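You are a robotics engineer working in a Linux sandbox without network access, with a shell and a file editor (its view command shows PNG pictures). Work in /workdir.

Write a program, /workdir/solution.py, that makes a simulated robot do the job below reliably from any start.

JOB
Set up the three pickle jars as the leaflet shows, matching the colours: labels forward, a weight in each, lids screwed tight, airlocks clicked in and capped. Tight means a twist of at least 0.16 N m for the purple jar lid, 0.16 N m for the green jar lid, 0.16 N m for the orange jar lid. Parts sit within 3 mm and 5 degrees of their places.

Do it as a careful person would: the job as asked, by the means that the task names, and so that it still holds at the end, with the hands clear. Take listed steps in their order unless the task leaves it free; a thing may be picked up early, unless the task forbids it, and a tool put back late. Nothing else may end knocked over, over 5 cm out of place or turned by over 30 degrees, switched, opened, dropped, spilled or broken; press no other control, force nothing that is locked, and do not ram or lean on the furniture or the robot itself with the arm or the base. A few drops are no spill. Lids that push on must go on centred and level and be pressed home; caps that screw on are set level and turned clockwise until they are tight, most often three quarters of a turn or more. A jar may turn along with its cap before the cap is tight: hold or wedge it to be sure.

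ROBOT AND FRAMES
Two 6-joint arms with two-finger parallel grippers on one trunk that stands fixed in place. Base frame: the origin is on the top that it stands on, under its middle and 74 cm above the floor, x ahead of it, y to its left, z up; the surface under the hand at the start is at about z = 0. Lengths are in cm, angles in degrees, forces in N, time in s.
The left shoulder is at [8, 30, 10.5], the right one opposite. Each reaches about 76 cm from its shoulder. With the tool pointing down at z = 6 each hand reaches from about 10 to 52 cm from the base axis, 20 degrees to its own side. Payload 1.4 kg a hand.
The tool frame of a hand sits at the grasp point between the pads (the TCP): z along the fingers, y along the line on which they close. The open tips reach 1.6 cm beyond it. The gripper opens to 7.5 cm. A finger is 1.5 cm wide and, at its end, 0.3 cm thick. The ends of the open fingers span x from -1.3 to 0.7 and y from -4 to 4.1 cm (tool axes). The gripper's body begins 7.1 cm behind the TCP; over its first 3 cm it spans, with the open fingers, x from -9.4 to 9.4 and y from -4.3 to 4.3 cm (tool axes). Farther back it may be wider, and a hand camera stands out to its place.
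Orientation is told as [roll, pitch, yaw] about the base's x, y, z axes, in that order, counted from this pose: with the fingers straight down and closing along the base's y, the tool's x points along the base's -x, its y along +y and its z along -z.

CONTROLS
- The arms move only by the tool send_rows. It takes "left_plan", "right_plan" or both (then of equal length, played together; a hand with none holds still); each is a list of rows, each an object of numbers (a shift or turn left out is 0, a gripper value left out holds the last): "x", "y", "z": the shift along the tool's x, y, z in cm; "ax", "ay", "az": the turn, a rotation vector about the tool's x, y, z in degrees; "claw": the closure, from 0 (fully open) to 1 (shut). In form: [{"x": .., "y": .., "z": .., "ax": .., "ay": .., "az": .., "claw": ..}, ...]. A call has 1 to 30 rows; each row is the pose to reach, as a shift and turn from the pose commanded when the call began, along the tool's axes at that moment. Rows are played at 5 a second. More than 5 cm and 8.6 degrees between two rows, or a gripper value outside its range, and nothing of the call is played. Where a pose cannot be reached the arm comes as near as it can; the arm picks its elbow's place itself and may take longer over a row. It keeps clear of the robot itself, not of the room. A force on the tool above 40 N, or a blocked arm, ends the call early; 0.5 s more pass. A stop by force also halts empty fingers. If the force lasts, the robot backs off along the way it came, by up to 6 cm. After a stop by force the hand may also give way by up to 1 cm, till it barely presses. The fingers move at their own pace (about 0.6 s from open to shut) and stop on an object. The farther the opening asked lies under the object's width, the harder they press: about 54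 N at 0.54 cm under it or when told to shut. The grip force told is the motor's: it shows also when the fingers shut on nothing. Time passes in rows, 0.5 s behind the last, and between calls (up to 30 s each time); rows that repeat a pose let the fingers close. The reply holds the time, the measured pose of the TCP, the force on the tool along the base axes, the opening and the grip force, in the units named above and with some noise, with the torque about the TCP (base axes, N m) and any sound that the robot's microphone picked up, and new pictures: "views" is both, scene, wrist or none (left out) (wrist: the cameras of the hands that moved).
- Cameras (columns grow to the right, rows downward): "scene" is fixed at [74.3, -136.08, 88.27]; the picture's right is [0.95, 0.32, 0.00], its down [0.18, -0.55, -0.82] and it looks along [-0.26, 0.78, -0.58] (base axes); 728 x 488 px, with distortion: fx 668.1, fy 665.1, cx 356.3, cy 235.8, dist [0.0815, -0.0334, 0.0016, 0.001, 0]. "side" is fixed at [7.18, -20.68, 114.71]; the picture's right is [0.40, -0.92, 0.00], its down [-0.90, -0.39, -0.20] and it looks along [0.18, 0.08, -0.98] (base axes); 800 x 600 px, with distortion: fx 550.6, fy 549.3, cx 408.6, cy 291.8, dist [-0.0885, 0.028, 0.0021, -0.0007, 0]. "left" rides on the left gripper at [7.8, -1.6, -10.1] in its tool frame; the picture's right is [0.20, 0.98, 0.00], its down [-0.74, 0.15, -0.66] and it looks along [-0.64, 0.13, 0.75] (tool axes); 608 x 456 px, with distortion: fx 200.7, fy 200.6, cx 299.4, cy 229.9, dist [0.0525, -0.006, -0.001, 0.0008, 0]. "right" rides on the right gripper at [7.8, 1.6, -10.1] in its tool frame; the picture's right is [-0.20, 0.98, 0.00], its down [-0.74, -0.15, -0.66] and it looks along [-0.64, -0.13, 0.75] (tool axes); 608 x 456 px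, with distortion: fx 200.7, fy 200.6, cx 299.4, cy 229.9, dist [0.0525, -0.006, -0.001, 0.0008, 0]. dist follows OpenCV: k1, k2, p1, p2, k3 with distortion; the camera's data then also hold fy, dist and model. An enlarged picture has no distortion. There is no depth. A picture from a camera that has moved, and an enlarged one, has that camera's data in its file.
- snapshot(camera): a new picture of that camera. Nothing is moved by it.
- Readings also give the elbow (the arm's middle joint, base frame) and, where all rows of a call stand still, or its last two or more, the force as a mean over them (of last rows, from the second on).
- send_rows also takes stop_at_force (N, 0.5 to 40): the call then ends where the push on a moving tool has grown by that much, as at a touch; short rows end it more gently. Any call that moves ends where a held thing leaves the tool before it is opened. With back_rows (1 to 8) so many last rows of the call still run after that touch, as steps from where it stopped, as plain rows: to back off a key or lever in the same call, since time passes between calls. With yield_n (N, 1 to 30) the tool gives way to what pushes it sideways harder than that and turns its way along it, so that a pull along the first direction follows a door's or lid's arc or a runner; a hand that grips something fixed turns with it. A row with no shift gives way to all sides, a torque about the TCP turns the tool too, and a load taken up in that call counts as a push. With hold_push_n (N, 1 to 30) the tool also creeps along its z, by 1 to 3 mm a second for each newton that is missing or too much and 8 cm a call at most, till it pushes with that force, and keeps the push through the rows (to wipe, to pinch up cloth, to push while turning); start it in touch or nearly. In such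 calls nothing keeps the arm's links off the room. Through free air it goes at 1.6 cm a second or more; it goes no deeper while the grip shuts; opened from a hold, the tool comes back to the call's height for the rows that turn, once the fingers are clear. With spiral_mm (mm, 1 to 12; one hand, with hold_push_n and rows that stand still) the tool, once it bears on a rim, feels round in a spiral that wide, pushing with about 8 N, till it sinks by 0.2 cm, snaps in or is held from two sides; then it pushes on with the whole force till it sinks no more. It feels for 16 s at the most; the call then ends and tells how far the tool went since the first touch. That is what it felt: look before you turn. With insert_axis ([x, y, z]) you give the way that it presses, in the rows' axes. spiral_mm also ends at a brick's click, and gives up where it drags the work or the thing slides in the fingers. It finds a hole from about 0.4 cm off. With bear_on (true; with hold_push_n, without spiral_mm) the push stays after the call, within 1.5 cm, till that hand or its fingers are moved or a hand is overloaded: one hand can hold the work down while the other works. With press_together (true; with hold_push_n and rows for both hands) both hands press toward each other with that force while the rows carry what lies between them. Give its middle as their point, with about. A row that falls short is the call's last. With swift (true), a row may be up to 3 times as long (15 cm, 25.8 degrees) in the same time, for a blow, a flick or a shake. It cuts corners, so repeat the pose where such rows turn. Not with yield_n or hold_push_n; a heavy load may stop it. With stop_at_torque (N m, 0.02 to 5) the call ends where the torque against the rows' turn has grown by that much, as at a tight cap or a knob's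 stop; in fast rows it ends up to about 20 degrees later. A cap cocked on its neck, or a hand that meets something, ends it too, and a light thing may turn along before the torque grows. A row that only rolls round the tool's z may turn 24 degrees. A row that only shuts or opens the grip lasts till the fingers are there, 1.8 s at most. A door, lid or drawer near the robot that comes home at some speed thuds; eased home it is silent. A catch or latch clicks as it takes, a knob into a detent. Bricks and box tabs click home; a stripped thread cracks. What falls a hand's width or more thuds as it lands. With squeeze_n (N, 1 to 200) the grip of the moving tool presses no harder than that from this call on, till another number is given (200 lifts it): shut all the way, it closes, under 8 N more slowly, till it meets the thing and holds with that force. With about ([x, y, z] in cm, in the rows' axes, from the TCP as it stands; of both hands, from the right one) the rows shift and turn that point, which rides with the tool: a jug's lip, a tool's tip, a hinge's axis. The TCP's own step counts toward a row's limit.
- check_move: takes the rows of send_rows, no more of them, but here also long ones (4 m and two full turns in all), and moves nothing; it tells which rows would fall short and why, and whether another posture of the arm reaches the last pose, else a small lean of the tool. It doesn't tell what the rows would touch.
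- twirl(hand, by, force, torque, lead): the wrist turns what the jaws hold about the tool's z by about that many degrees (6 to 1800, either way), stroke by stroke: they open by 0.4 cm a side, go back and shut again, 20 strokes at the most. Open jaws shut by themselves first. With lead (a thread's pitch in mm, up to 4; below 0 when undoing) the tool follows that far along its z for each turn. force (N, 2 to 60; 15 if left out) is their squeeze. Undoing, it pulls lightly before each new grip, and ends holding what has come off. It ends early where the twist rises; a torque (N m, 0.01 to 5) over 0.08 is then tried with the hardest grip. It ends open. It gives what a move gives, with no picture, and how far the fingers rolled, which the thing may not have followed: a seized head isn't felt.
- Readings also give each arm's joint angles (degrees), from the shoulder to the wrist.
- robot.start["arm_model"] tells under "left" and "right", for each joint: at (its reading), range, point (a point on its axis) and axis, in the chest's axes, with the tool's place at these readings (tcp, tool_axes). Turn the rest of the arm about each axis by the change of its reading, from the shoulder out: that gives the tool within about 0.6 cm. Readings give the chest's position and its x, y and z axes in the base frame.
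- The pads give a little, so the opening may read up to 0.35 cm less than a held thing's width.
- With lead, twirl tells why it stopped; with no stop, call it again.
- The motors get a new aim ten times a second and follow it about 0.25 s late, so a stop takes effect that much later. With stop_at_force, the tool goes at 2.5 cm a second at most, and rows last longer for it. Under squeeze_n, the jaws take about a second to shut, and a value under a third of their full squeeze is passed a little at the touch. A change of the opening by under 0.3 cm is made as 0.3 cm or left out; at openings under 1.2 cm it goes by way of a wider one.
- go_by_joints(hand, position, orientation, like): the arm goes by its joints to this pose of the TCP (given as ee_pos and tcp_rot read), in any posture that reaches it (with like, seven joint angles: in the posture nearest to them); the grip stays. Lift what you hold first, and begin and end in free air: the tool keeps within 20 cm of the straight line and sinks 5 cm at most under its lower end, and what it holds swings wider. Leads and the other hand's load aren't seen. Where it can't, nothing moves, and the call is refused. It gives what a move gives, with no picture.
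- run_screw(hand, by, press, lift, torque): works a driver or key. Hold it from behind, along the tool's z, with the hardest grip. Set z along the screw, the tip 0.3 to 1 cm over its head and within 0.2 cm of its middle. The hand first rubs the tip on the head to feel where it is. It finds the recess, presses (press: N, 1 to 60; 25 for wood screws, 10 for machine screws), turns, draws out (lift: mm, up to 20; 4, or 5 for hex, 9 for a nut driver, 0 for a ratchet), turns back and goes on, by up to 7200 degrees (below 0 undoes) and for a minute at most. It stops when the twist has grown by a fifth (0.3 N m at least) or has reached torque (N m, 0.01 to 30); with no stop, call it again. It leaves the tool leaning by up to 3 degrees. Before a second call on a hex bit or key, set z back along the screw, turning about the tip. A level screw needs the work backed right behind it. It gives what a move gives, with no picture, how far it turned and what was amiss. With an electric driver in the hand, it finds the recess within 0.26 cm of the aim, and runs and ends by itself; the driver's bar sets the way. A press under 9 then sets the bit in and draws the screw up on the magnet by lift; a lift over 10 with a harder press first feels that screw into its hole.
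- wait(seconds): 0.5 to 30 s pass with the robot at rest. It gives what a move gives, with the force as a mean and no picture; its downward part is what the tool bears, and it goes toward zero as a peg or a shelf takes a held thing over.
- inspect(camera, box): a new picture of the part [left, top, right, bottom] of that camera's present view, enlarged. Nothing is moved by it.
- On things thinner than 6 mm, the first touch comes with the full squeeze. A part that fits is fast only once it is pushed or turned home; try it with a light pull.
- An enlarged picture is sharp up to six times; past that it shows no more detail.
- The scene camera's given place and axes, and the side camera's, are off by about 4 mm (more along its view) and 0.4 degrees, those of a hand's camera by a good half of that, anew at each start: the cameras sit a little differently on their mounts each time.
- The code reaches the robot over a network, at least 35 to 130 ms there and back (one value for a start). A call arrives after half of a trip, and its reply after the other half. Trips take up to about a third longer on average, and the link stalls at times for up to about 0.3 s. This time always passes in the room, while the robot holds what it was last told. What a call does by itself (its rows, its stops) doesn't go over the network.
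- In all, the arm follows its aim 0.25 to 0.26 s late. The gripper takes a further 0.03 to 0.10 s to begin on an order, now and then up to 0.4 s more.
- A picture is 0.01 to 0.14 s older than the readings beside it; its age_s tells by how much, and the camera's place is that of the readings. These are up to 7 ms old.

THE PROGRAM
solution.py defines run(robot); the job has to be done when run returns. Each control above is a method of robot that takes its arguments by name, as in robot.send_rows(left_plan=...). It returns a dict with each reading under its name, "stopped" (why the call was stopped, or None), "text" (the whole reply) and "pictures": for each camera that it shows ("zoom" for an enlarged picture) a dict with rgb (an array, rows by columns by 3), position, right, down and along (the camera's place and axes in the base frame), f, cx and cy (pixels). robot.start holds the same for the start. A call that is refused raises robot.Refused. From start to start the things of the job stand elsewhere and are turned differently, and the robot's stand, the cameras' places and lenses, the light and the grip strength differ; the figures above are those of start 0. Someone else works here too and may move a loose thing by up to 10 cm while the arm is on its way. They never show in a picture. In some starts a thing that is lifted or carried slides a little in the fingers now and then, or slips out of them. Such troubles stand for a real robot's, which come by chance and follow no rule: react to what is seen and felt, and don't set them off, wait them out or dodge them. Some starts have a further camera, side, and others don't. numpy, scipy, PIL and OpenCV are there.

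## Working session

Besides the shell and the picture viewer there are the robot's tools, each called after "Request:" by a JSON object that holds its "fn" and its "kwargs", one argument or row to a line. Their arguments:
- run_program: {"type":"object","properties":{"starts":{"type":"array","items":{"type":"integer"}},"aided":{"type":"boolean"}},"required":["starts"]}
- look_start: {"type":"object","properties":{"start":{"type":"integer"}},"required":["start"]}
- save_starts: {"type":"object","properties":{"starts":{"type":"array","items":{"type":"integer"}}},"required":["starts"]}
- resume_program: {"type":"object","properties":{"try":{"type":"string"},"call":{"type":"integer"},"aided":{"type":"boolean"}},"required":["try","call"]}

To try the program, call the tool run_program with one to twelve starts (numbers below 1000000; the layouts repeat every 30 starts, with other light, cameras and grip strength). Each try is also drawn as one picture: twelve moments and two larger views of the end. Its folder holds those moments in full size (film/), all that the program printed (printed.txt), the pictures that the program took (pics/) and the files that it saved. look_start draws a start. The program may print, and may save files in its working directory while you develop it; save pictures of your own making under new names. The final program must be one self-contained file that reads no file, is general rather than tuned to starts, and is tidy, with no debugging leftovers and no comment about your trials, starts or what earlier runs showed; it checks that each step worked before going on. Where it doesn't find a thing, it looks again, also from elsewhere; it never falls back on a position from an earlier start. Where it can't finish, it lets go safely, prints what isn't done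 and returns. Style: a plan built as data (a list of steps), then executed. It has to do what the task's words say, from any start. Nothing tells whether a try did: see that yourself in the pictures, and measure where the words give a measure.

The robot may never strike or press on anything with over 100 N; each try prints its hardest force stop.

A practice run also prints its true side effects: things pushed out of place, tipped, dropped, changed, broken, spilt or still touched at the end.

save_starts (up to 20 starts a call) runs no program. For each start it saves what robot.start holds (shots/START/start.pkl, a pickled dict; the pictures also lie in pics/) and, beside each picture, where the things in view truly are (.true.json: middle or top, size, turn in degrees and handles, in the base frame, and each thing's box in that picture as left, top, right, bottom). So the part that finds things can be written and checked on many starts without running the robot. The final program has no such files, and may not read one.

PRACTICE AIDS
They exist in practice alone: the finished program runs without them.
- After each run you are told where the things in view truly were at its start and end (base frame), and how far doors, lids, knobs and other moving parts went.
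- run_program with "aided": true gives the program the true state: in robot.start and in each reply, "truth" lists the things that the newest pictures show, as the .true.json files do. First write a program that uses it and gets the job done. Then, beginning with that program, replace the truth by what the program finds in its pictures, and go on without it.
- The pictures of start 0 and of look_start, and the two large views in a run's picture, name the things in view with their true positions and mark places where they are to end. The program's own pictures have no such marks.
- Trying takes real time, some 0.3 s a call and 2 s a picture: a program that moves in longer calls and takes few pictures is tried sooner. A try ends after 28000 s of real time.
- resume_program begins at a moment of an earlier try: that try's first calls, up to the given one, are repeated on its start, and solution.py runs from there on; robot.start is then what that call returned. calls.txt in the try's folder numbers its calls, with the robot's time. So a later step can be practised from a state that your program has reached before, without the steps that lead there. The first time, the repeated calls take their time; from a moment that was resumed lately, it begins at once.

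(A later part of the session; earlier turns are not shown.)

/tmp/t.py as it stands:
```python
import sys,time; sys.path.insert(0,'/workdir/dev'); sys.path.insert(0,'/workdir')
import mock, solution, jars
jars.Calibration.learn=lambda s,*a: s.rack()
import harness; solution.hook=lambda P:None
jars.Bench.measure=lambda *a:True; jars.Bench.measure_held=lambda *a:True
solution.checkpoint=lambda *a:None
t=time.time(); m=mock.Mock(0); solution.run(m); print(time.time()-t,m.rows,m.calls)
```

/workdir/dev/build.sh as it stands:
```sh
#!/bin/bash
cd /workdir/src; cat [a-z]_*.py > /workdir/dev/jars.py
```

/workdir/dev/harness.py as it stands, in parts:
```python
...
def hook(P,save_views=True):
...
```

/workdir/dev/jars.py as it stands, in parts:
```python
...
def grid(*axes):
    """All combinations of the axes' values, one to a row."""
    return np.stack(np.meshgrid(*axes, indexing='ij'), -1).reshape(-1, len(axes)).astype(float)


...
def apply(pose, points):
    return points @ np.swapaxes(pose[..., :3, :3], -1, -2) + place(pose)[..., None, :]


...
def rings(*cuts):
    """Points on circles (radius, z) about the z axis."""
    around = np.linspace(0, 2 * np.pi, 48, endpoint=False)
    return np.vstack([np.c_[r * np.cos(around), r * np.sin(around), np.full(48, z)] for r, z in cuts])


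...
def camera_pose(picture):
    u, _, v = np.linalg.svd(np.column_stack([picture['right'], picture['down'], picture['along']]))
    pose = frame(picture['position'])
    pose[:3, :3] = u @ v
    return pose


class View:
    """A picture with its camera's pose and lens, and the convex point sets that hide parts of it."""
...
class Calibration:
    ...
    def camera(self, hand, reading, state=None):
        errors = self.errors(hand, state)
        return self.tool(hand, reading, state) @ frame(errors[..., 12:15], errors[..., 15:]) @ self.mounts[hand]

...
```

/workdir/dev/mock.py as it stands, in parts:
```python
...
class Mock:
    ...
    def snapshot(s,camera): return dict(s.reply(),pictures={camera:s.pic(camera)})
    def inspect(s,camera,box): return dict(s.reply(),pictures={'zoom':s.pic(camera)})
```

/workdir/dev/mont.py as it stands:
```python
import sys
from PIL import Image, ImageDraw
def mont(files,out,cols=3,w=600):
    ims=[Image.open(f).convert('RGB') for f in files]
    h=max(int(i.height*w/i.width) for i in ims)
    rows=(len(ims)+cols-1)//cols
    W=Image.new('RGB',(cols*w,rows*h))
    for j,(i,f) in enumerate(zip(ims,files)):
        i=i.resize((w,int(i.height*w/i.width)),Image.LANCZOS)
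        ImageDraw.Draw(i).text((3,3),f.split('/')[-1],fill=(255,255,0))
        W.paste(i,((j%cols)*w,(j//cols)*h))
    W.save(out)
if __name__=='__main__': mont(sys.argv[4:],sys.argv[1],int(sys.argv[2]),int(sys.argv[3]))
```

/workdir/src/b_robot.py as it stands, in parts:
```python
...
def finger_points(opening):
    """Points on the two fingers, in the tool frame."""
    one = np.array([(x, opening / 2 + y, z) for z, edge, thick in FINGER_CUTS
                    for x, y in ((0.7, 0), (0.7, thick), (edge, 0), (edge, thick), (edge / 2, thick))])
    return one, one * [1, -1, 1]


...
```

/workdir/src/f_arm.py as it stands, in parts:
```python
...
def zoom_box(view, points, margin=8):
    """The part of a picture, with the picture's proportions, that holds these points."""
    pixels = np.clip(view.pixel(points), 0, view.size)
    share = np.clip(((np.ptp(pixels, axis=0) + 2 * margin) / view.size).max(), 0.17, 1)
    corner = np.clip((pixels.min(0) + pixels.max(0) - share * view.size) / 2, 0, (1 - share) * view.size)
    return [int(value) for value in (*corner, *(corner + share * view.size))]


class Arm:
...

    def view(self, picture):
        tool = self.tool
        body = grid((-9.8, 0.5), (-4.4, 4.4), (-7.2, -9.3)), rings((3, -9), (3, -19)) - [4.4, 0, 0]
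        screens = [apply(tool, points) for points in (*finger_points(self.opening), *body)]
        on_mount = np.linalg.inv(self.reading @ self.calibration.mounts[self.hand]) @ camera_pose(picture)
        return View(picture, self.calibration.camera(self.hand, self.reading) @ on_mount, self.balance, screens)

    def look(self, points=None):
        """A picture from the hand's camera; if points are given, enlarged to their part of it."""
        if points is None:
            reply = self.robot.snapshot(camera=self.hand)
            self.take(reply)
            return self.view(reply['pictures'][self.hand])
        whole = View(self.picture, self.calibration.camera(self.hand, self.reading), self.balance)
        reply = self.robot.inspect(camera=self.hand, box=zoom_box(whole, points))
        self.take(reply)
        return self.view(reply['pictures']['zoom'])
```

```bash
cd /workdir/src && python - <<'EOF'
s=open('f_arm.py').read()
a=s.index('    def view(self')
s=s[:a]+'''    def look(self, points=None):
        """A view from the hand's camera; if points are given, enlarged to their part of the picture."""
        if points is None:
            picture = self.robot.snapshot(camera=self.hand)['pictures'][self.hand]
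        else:
            whole = View(self.picture, self.calibration.camera(self.hand, self.reading), self.balance)
            picture = self.robot.inspect(camera=self.hand, box=zoom_box(whole, points))['pictures']['zoom']
        self.reading = camera_pose(picture) @ np.linalg.inv(self.calibration.mounts[self.hand])
        body = grid((-9.8, 0.5), (-4.4, 4.4), (-7.2, -9.3)), rings((3, -9), (3, -19)) - [4.4, 0, 0]
        screens = [apply(self.tool, points) for points in (*finger_points(self.opening), *body)]
        return View(picture, self.calibration.camera(self.hand, self.reading), self.balance, screens)


'''
open('f_arm.py','w').write(s)
EOF
../dev/build.sh; cd /tmp/w; python /tmp/t.py
```

```text
1.9539954662322998 488 75
```

Request:
{"fn": "run_program", "kwargs": {
  "starts": [0],
  "aided": true
}}

```text
start 0: the program crashed; ended at 251 s after 194 calls; force stops 1, the hardest at 42 N; side effects: pj lid carrots is still touched; picture: runs/009_start0/film.png
truly, at the start (base frame, cm): jar of cabbage middle [8.0, 10.7, 4.7], turned 140.0 degrees; pickle weight middle [53.6, -46.8, 1.2], turned 169.0 degrees; airlock cap middle [63.4, -26.2, 0.8], turned 118.0 degrees; jar of beans middle [15.3, -13.6, 4.7], turned 51.0 degrees; pickle weight middle [38.0, -55.8, 1.2], turned -143.0 degrees; airlock cap middle [41.7, -39.0, 0.8], turned -31.0 degrees; jar of carrots middle [27.1, -27.2, 4.7], turned -179.0 degrees; pickle weight middle [63.5, -63.9, 1.2], turned 16.0 degrees; airlock cap middle [32.8, -49.0, 0.8], turned 42.0 degrees; purple jar lid middle [39.6, -5.2, 1.2], turned -95.0 degrees; purple airlock middle [70.7, -60.4, 1.5], turned -75.0 degrees; green jar lid middle [7.3, -6.1, 1.2], turned -118.0 degrees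; green airlock middle [53.1, -20.4, 1.5], turned -85.0 degrees; orange jar lid middle [26.4, -3.7, 1.2], turned -146.0 degrees; orange airlock middle [76.5, -48.5, 1.5], turned -142.0 degrees; leaflet middle [67.4, -5.4, 13.3], turned -55.0 degrees
truly, at the end (base frame, cm): jar of cabbage middle [8.0, 10.7, 4.7], turned 140.0 degrees; pickle weight middle [40.0, -23.1, 8.4], turned -167.0 degrees; airlock cap middle [63.4, -26.2, 0.8], turned 118.0 degrees; jar of beans middle [40.2, -23.3, 5.5], turned 45.0 degrees; pickle weight middle [47.1, -30.4, 8.4], turned -105.0 degrees; airlock cap middle [41.7, -39.0, 0.8], turned -31.0 degrees; jar of carrots middle [47.3, -30.4, 5.5], turned 135.0 degrees; pickle weight middle [63.5, -63.9, 1.2], turned 16.0 degrees; airlock cap middle [32.8, -49.0, 0.8], turned 42.0 degrees; purple jar lid middle [39.6, -5.2, 1.2], turned -95.0 degrees; purple airlock middle [70.7, -60.4, 1.5], turned -75.0 degrees; green jar lid middle [7.3, -6.1, 1.2], turned -118.0 degrees; green airlock middle [53.1, -20.4, 1.5], turned -85.0 degrees; orange jar lid middle [56.1, -28.5, 11.3], turned 157.0 degrees; orange airlock middle [76.5, -48.5, 1.5], turned -142.0 degrees; airlock stand middle [65.8, -41.0, 0.9], turned -45.0 degrees
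checkpoint cal 19
checkpoint jars 95
checkpoint weights 172
Traceback (most recent call last):
  File "solution.py", line 40, in run
    goal=line_up(P,B,R,goal,(4,2.1,2.1)); look(P,R,lid)
  File "/workdir/dev/exp.py", line 27, in line_up
    B.travel(arm,moved(goal@np.linalg.inv(arm.hold),heights[0]*Z))
    ~~~~~~~~^^^^^^^^^^^^^^^^^^^^^^^^^^^^^^^^^^^^^^^^^^^^^^^^^^^^^^
  File "/workdir/dev/jars.py", line 852, in travel
    stopped = arm.follow(way)
  File "/workdir/dev/jars.py", line 666, in follow
    if self.send(rows, **options):
       ~~~~~~~~~^^^^^^^^^^^^^^^^^
  File "/workdir/dev/jars.py", line 656, in send
    self.reply = self.robot.send_rows(**{f'{self.hand}_plan': rows}, **options)
                 ~~~~~~~~~~~~~~~~~~~~^^^^^^^^^^^^^^^^^^^^^^^^^^^^^^^^^^^^^^^^^^
  File "/workdir/dev/harness.py", line 23, in call
    r=f(**kw); s.n+=1; s.last=r
Refused: row 10 steps farther than a row can; nothing moved
```

```bash
cd /workdir/runs/009_start0; cut -c1-200 log.txt | grep -v "send_rows {'right_plan': [0-9]*} t" | head -120
```

```text
[2]   fit rack q 0.72 341 moved [-0.3  -0.65 -0.85 -2.02  0.47  1.89] at [ 39.96 -23.92   0.35] lean 2.1
[4]   fit rack q 0.84 363 moved [-0.56 -0.13 -0.1  -0.23  0.91 -0.21] at [ 40.6  -23.23   1.1 ] lean 0.9
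[6]   fit rack q 0.69 420 moved [ 0.11 -0.1   0.02 -0.15 -0.14  0.07] at [ 41.18 -23.64   1.22] lean 0.2
[8]   fit rack q 0.73 426 moved [ 0.21 -0.06 -0.05 -0.16 -0.25 -0.33] at [ 41.37 -23.69   1.15] lean 0.3
[11]   fit rack q 0.69 410 moved [-0.18  0.27 -0.12  0.16  0.12  0.24] at [ 41.26 -23.17   1.08] lean 0.2
[14]   fit rack q 0.79 469 moved [ 0.04  0.12 -0.11 -0.13 -0.24 -0.18] at [ 41.09 -23.41   1.09] lean 0.3
[16]   fit rack q 0.66 457 moved [-0.06  0.17 -0.11  0.22  0.12  0.18] at [ 41.13 -23.19   1.09] lean 0.2
[19]   fit rack q 0.72 437 moved [-0.12  0.04 -0.02  0.07  0.13  0.18] at [ 40.96 -23.25   1.18] lean 0.2
[19] cal [-0.07 -0.22  0.06 -1.64  0.22  2.04 -0.   -0.02 -0.25  0.29 -0.34 -0.24 -0.05  0.22 -0.28 -0.13 -0.11  0.  ] [ 41.01 -23.37 -44.99]
[19] CHECKPOINT cal
[19] plan 0.04052403603189054 0.3158969867709204 160.0
[23]   fit orange jar q 0.53 225 moved [-0.68 -0.08 -0.19 -0.12 -0.18  0.04] at [ 27.79 -27.12   4.51] lean 0.2 err [ 0.69  0.08 -0.19] tilt 0 yaw -179.0 -179.0
[23] measured True
[26]   fit orange jar q 0.47 278 moved [-0.07  0.05 -0.01  0.11 -0.23 -0.19] at [ 27.88 -27.16   4.5 ] lean 0.4 err [ 0.78  0.04 -0.2 ] tilt 0 yaw -179.0 -179.1
[26] measured False
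[30] send_rows {'right_plan': 5, 'squeeze_n': 200} t 40.4 pos [26.82, -27.27, 5.34] F [1.01, 0.33, 1.38] T [-0.1, 0.13, -0.03] w 5.58 54.5
[30] hold [ 0.05  0.02  0.06  0.14 -0.31 -0.07]
[32]   fit orange jar q 0.51 206 moved [-0.31  0.12 -0.04  0.73  1.63  0.31] at [ 27.82 -27.06  11.89] lean 1.2 err [ 0.92  0.04 -0.21] tilt 0 yaw -179.0 -178.4
[32] held True
[35]   fit orange jar q 0.66 196 moved [ 0.18 -0.04  0.06  0.01 -3.35  0.16] at [ 47.92 -30.5    9.15] lean 3.9 err [ 0.82 -0.2  -0.15] tilt 2 yaw 135.0 134.9
[36]   fit rack q 0.88 190 moved [-0.02 -0.04  0.07 -0.02 -0.05  0.  ] at [ 40.96 -23.39   1.27] lean 0.0
[36] local [-0.01 -0.03  0.03 -0.06 -0.01  0.  ]
[43]   fit orange jar q 0.64 195 moved [-0.07 -0.02 -0.02 -0.34  0.81  0.09] at [ 48.05 -30.54   7.79] lean 0.7 err [ 0.95 -0.34 -0.11] tilt 1 yaw 135.0 135.1
[44]   fit rack q 0.90 211 moved [ 0.11 -0.09  0.02 -0.1  -0.08 -0.13] at [ 41.04 -23.5    1.22] lean 0.1
[44] local [ 0.07 -0.06  0.01 -0.1  -0.07 -0.11]
[51] TRUE {'name': 'jar of carrots', 'centre': [47.2, -30.3, 8.2], 'size': [5.6, 5.6, 9.4], 'yaw': 134.0, 'tilt': 1, 'foot_top_z': [3.4, 12.9]} believed [ 48.11 -30.48   7.26]
[52] h 1.5 [-0.09  0.03  1.45]
[53] h 1.0 [ 0.07 -0.03  1.02]
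[54] h 0.5 [0.13 0.03 0.6 ]
[55] h 0.0 [ 0.12 -0.09 -0.03]
[56] h -0.2 [ 0.13 -0.01 -0.16]
[57] TRUE {'name': 'jar of carrots', 'centre': [47.2, -30.4, 5.6], 'size': [5.6, 5.6, 9.4], 'yaw': 134.0, 'tilt': 1, 'foot_top_z': [0.8, 10.4]} believed [ 48.1  -30.58   4.68]
[60] TRUE {'name': 'jar of carrots', 'centre': [47.3, -30.4, 5.5], 'size': [5.6, 5.6, 9.4], 'yaw': 134.0, 'tilt': 0, 'foot_top_z': [0.8, 10.2]} believed None
[60] plan 0.46405726393681623 0.39014557900269825 165.0
[63]   fit green jar q 0.53 237 moved [ 0.9  -0.31 -0.24  0.47 -0.01  2.32] at [ 16.14 -13.12   4.46] lean 0.5 err [ 0.84  0.48 -0.24] tilt 0 yaw 51.0 53.3
[63] measured True
[66]   fit green jar q 0.46 291 moved [-0.08  0.02  0.1   0.3   0.07 -1.11] at [ 16.1  -13.18   4.56] lean 0.8 err [ 0.8   0.42 -0.14] tilt 0 yaw 51.0 52.2
[66] measured False
[69] send_rows {'right_plan': 5, 'squeeze_n': 200} t 79.7 pos [15.73, -13.93, 5.3] F [-0.34, -0.88, -0.03] T [-0.01, 0.05, -0.01] w 5.64 53.9
[69] hold [ 0.    0.01  0.14  0.03 -0.11 -0.05]
[71]   fit green jar q 0.39 210 moved [ 0.16  0.08 -0.6   0.08 -3.75 -0.09] at [ 16.04 -13.1   11.29] lean 3.7 err [ 0.74  0.3  -0.91] tilt 0 yaw 51.0 53.5
[71] held False
[74]   fit green jar q 0.32 235 moved [ 0.69 -0.2  -0.01 -1.09 -1.82  0.32] at [ 41.68 -23.06   9.56] lean 2.4 err [ 1.38  0.64 -0.54] tilt 1 yaw 42.0 45.2
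[75]   fit rack q 0.71 384 moved [-0.12  0.11 -0.01  0.18  0.08  0.24] at [ 40.96 -23.22   1.19] lean 0.2
[75] local [-0.1   0.08 -0.01  0.13  0.08  0.21]
[81]   fit green jar q 0.32 211 moved [ 0.56 -0.17  0.91 -0.25 -0.76 -0.09] at [ 41.35 -23.01   8.66] lean 0.8 err [1.35 0.49 0.46] tilt 1 yaw 43.0 45.2
[82]   fit rack q 0.69 407 moved [-0.07  0.08  0.03  0.19  0.05  0.15] at [ 40.93 -23.28   1.23] lean 0.2
[82] local [-0.06  0.07  0.03  0.14  0.05  0.13]
[86] TRUE {'name': 'jar of beans', 'centre': [40.0, -23.5, 8.3], 'size': [5.6, 5.6, 9.4], 'yaw': 43.0, 'tilt': 1, 'foot_top_z': [3.5, 13.0]} believed [ 40.9  -23.27   7.1 ]
[87] h 1.5 [-0.05 -0.13  1.72]
[88] h 1.0 [0.1  0.05 0.94]
[89] h 0.5 [0.23 0.14 0.63]
[90] h 0.0 [ 0.23  0.13 -0.22]
[91] h -0.2 [ 0.24  0.18 -0.22]
[92] TRUE {'name': 'jar of beans', 'centre': [40.2, -23.4, 5.8], 'size': [5.6, 5.6, 9.4], 'yaw': 43.0, 'tilt': 1, 'foot_top_z': [1.0, 10.6]} believed [ 41.09 -23.12   4.62]
[95] TRUE {'name': 'jar of beans', 'centre': [40.3, -23.4, 5.5], 'size': [5.6, 5.6, 9.4], 'yaw': 44.0, 'tilt': 0, 'foot_top_z': [0.8, 10.2]} believed None
[95] CHECKPOINT jars
[95] plan 0.07878536639184543 0.08115898856090346 160.0
[98]   fit weight q 0.44 327 moved [ 1.35 -0.04 -0.82  0.    0.    0.  ] at [ 38.96 -56.75   0.4 ] lean 0.0 err [ 0.96 -0.95 -0.8 ] tilt 0 yaw -143.0 -43.0
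[98] measured False
[99]   fit weight q 0.58 328 moved [ 0.48  0.15 -0.13 -0.   -0.    0.  ] at [ 38.45 -56.02   1.09] lean 0.0 err [ 0.45 -0.22 -0.11] tilt 0 yaw -143.0 -43.0
[99] measured True
[107] send_rows {'right_plan': 5, 'squeeze_n': 200} t 118.7 pos [37.92, -55.41, 2.57] F [-1.33, 0.69, 0.06] T [0.01, 0.03, -0.01] w 1.46 53.1
[107] hold [-0.13 -0.19  0.07 -0.17 -0.05 -0.09]
[109]   fit weight q 0.62 204 moved [ 0.01 -0.1   0.05  0.03 -0.22  0.02] at [ 38.55 -56.12   5.52] lean 0.1 err [ 0.45 -0.22  0.02] tilt 0 yaw -142.0 -43.2
[109] held True
[112]   fit weight q 0.47 204 moved [ 0.67 -0.28 -0.38  0.16  0.56  0.05] at [ 48.6  -30.74  13.05] lean 0.7 err [ 1.4  -0.44 -0.65] tilt 1 yaw -104.0 -5.1
[113]   fit rack q 0.89 112 moved [-0.   -0.18 -0.01 -0.18 -0.02  0.05] at [ 40.79 -23.51   1.19] lean 0.2
[113] local [ 0.   -0.13 -0.01 -0.18 -0.01  0.05]
[120]   fit weight q 0.62 191 moved [-0.08  0.17  0.34 -0.59  4.03  0.09] at [ 47.76 -30.38  12.28] lean 4.4 err [ 1.36 -0.28 -0.32] tilt 2 yaw -104.0 -5.0
[121]   fit rack q 0.89 122 moved [-0.03 -0.09 -0.03 -0.14  0.06 -0.  ] at [ 40.81 -23.43   1.17] lean 0.1
[121] local [-0.02 -0.07 -0.02 -0.12  0.05 -0.  ]
[126] TRUE {'name': 'pickle weight', 'centre': [46.5, -30.3, 12.3], 'size': [3.8, 3.8, 2.4], 'yaw': -104.0, 'tilt': 5, 'foot_top_z': [10.9, 13.7]} believed [ 47.84 -30.49  11.8 ]
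[127] h 2.5 [-0.07  0.01  2.8 ]
[128] h 1.0 [ 0.19 -0.05  2.07]
[129] h 0.3 [ 0.4  -0.11  2.46]
[130] h 0.0 [ 0.32 -0.08  1.51]
[131] TRUE {'name': 'pickle weight', 'centre': [47.2, -30.5, 10.8], 'size': [3.8, 3.8, 2.4], 'yaw': -104.0, 'tilt': 7, 'foot_top_z': [9.3, 12.3]} believed [ 48.58 -30.61   9.28]
[134] TRUE {'name': 'pickle weight', 'centre': [47.1, -30.4, 8.4], 'size': [3.8, 3.8, 2.4], 'yaw': -105.0, 'tilt': 0, 'foot_top_z': [7.2, 9.7]} believed None
[134] plan 0.06599216402439531 0.09234846551192602 160.0
[138]   fit weight q 0.50 325 moved [ 1.17 -0.18 -0.4   0.    0.   -0.  ] at [ 54.63 -47.39   0.82] lean 0.0 err [ 1.03 -0.59 -0.38] tilt 0 yaw 169.0 -21.0
[138] measured True
[141]   fit weight q 0.43 317 moved [-0.1   0.05 -0.14  0.    0.    0.  ] at [ 54.56 -47.3    0.68] lean 0.0 err [ 0.96 -0.5  -0.52] tilt 0 yaw 169.0 -21.0
[141] measured False
[144] send_rows {'right_plan': 5, 'squeeze_n': 200} t 157.5 pos [53.83, -47.14, 2.45] F [1.38, -0.29, 4.45] T [0.03, 0.07, 0.0] w 1.43 54.5 stops so far: 1, the hardest at 42 N
[144] hold [-0.1  -0.02  0.01 -0.41  0.12 -0.24]
[146]   fit weight q 0.55 202 moved [ 0.17 -0.16 -0.02  0.33  3.63 -0.03] at [ 54.76 -47.65   5.11] lean 3.6 err [ 1.16 -0.55 -0.39] tilt 0 yaw 169.0 -21.1
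[146] held True
[148]   fit weight q 0.67 203 moved [ 0.04  0.05 -0.03 -0.1   0.55 -0.01] at [ 41.02 -23.29  13.31] lean 1.4 err [ 1.52  0.01 -0.29] tilt 3 yaw -164.0 5.1
[149]   fit rack q 0.75 200 moved [-0.04  0.02  0.02  0.1   0.04 -0.04] at [ 40.87 -23.35   1.22] lean 0.1
[149] local [-0.04  0.02  0.02  0.08  0.04 -0.03]
[156]   fit weight q 0.66 202 moved [-0.02  0.01  0.01 -0.04 -0.19 -0.06] at [ 40.85 -23.37  12.06] lean 0.1 err [ 1.55 -0.07 -0.34] tilt 4 yaw -165.0 4.8
[157]   fit rack q 0.74 220 moved [-0.01 -0.01 -0.01  0.07  0.05 -0.09] at [ 40.87 -23.4    1.19] lean 0.1
[157] local [-0.01 -0.01 -0.01  0.05  0.05 -0.08]
[164] TRUE {'name': 'pickle weight', 'centre': [39.2, -23.4, 12.2], 'size': [3.8, 3.8, 2.4], 'yaw': -165.0, 'tilt': 4, 'foot_top_z': [10.8, 13.6]} believed [ 40.73 -23.44  11.62]
[165] h 2.5 [ 0.08 -0.08  2.63]
[166] h 1.0 [ 0.68 -0.05  1.25]
[167] h 0.3 [0.77 0.06 0.63]
[168] h 0.0 [0.85 0.17 0.27]
[169] TRUE {'name': 'pickle weight', 'centre': [40.0, -23.3, 9.3], 'size': [3.8, 3.8, 2.4], 'yaw': -163.0, 'tilt': 21, 'foot_top_z': [7.3, 11.2]} believed [ 41.69 -23.24   8.47]
[172] TRUE {'name': 'pickle weight', 'centre': [40.0, -23.1, 8.4], 'size': [3.8, 3.8, 2.4], 'yaw': -167.0, 'tilt': 0, 'foot_top_z': [7.2, 9.7]} believed None
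[172] CHECKPOINT weights
[172] plan 0.15507987923897326 1.0368918932883526 170.00000000000003
[176]   fit orange lid q 0.85 458 moved [ 0.39 -0.25  0.36  0.   -0.    0.  ] at [26.83 -3.53  1.56] lean 0.0 err [0.43 0.17 0.36] tilt 0 yaw -146.0 54.0
[176] measured True
[179]   fit orange lid q 0.82 490 moved [ 0.03 -0.21  0.05  0.   -0.    0.  ] at [27.02 -3.63  1.61] lean 0.0 err [0.62 0.07 0.41] tilt 0 yaw -146.0 54.0
[179] measured True
[183] send_rows {'right_plan': 5, 'squeeze_n': 200} t 196.6 pos [26.66, -4.2, 2.74] F [0.7, 0.43, 2.26] T [0.03, 0.1, 0.01] w 5.75 53.9 stops so far: 1, the hardest at 42 N
[183] hold [-0.05  0.02  0.02  0.22 -0.15 -0.2 ]
[185]   fit orange lid q 0.82 393 moved [ 0.04  0.02 -0.19  0.61 -0.85  0.13] at [27.08 -3.59  5.06] lean 1.1 err [0.58 0.11 0.26] tilt 0 yaw -146.0 54.1
[185] held True
```

```bash
cd /workdir
cd runs/009_start0; ls fits | grep jpg | tr '\n' ' '; python /workdir/dev/mont.py /tmp/a.png 3 608 fits/0026*.jpg fits/0043*.jpg fits/0066*.jpg fits/0081*.jpg fits/0098*.jpg fits/0141*.jpg fits/0156*.jpg fits/0179*.jpg fits/0185*.jpg; sed -n '/^\[141\]/,/^\[145\]/p' log.txt | cut -c1-300;  tail -3 log.txt | cut -c1-300
```

```text
0002_001_rack.jpg 0004_002_rack.jpg 0006_003_rack.jpg 0008_004_rack.jpg 0011_005_rack.jpg 0014_006_rack.jpg 0016_007_rack.jpg 0019_008_rack.jpg 0023_009_jar.jpg 0026_010_jar.jpg 0032_011_jar.jpg 0035_012_jar.jpg 0036_013_rack.jpg 0043_014_jar.jpg 0044_015_rack.jpg 0063_016_jar.jpg 0066_017_jar.jpg 0071_018_jar.jpg 0074_019_jar.jpg 0075_020_rack.jpg 0081_021_jar.jpg 0082_022_rack.jpg 0098_023_weight.jpg 0099_024_weight.jpg 0109_025_weight.jpg 0112_026_weight.jpg 0113_027_rack.jpg 0120_028_weight.jpg 0121_029_rack.jpg 0138_030_weight.jpg 0141_031_weight.jpg 0146_032_weight.jpg 0148_033_weight.jpg 0149_034_rack.jpg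 0156_035_weight.jpg 0157_036_rack.jpg 0176_037_lid.jpg 0179_038_lid.jpg 0185_039_lid.jpg [141]   fit weight q 0.43 317 moved [-0.1   0.05 -0.14  0.    0.    0.  ] at [ 54.56 -47.3    0.68] lean 0.0 err [ 0.96 -0.5  -0.52] tilt 0 yaw 169.0 -21.0
[141] measured False
[142] send_rows {'right_plan': 8} t 154.9 pos [53.69, -46.95, 2.65] F [0.7, -0.7, 0.7] T [0.06, 0.03, 0.01] w 3.57 0.0 stops so far: 1, the hardest at 42 N
[143] send_rows {'right_plan': 1} t 155.7 pos [53.7, -47.09, 2.39] F [2.0, -0.6, 3.0] T [0.06, 0.02, -0.02] w 3.57 0.0 stops so far: 1, the hardest at 42 N
[144] send_rows {'right_plan': 5, 'squeeze_n': 200} t 157.5 pos [53.83, -47.14, 2.45] F [1.38, -0.29, 4.45] T [0.03, 0.07, 0.0] w 1.43 54.5 stops so far: 1, the hardest at 42 N
[144] hold [-0.1  -0.02  0.01 -0.41  0.12 -0.24]
[145] send_rows {'right_plan': 5} t 159.1 pos [53.78, -47.16, 6.76] F [-3.7, 2.2, -2.7] T [-0.04, -0.02, -0.05] w 1.43 53.6 stops so far: 1, the hardest at 42 N
[191] send_rows {'right_plan': 30} t 237.9 pos [49.19, -19.16, 16.25] F [1.8, 0.6, 0.9] T [-0.01, 0.0, 0.01] w 5.75 54.0 stops so far: 1, the hardest at 42 N
[192] send_rows {'right_plan': 30} t 244.5 pos [53.43, -23.55, 16.48] F [-1.3, -0.5, -2.0] T [0.0, -0.01, 0.05] w 5.75 54.1 stops so far: 1, the hardest at 42 N
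[193] send_rows {'right_plan': 30} t 251.1 pos [55.57, -28.62, 12.41] F [-2.5, 0.1, -0.7] T [0.0, -0.04, 0.02] w 5.75 54.3 stops so far: 1, the hardest at 42 N
```

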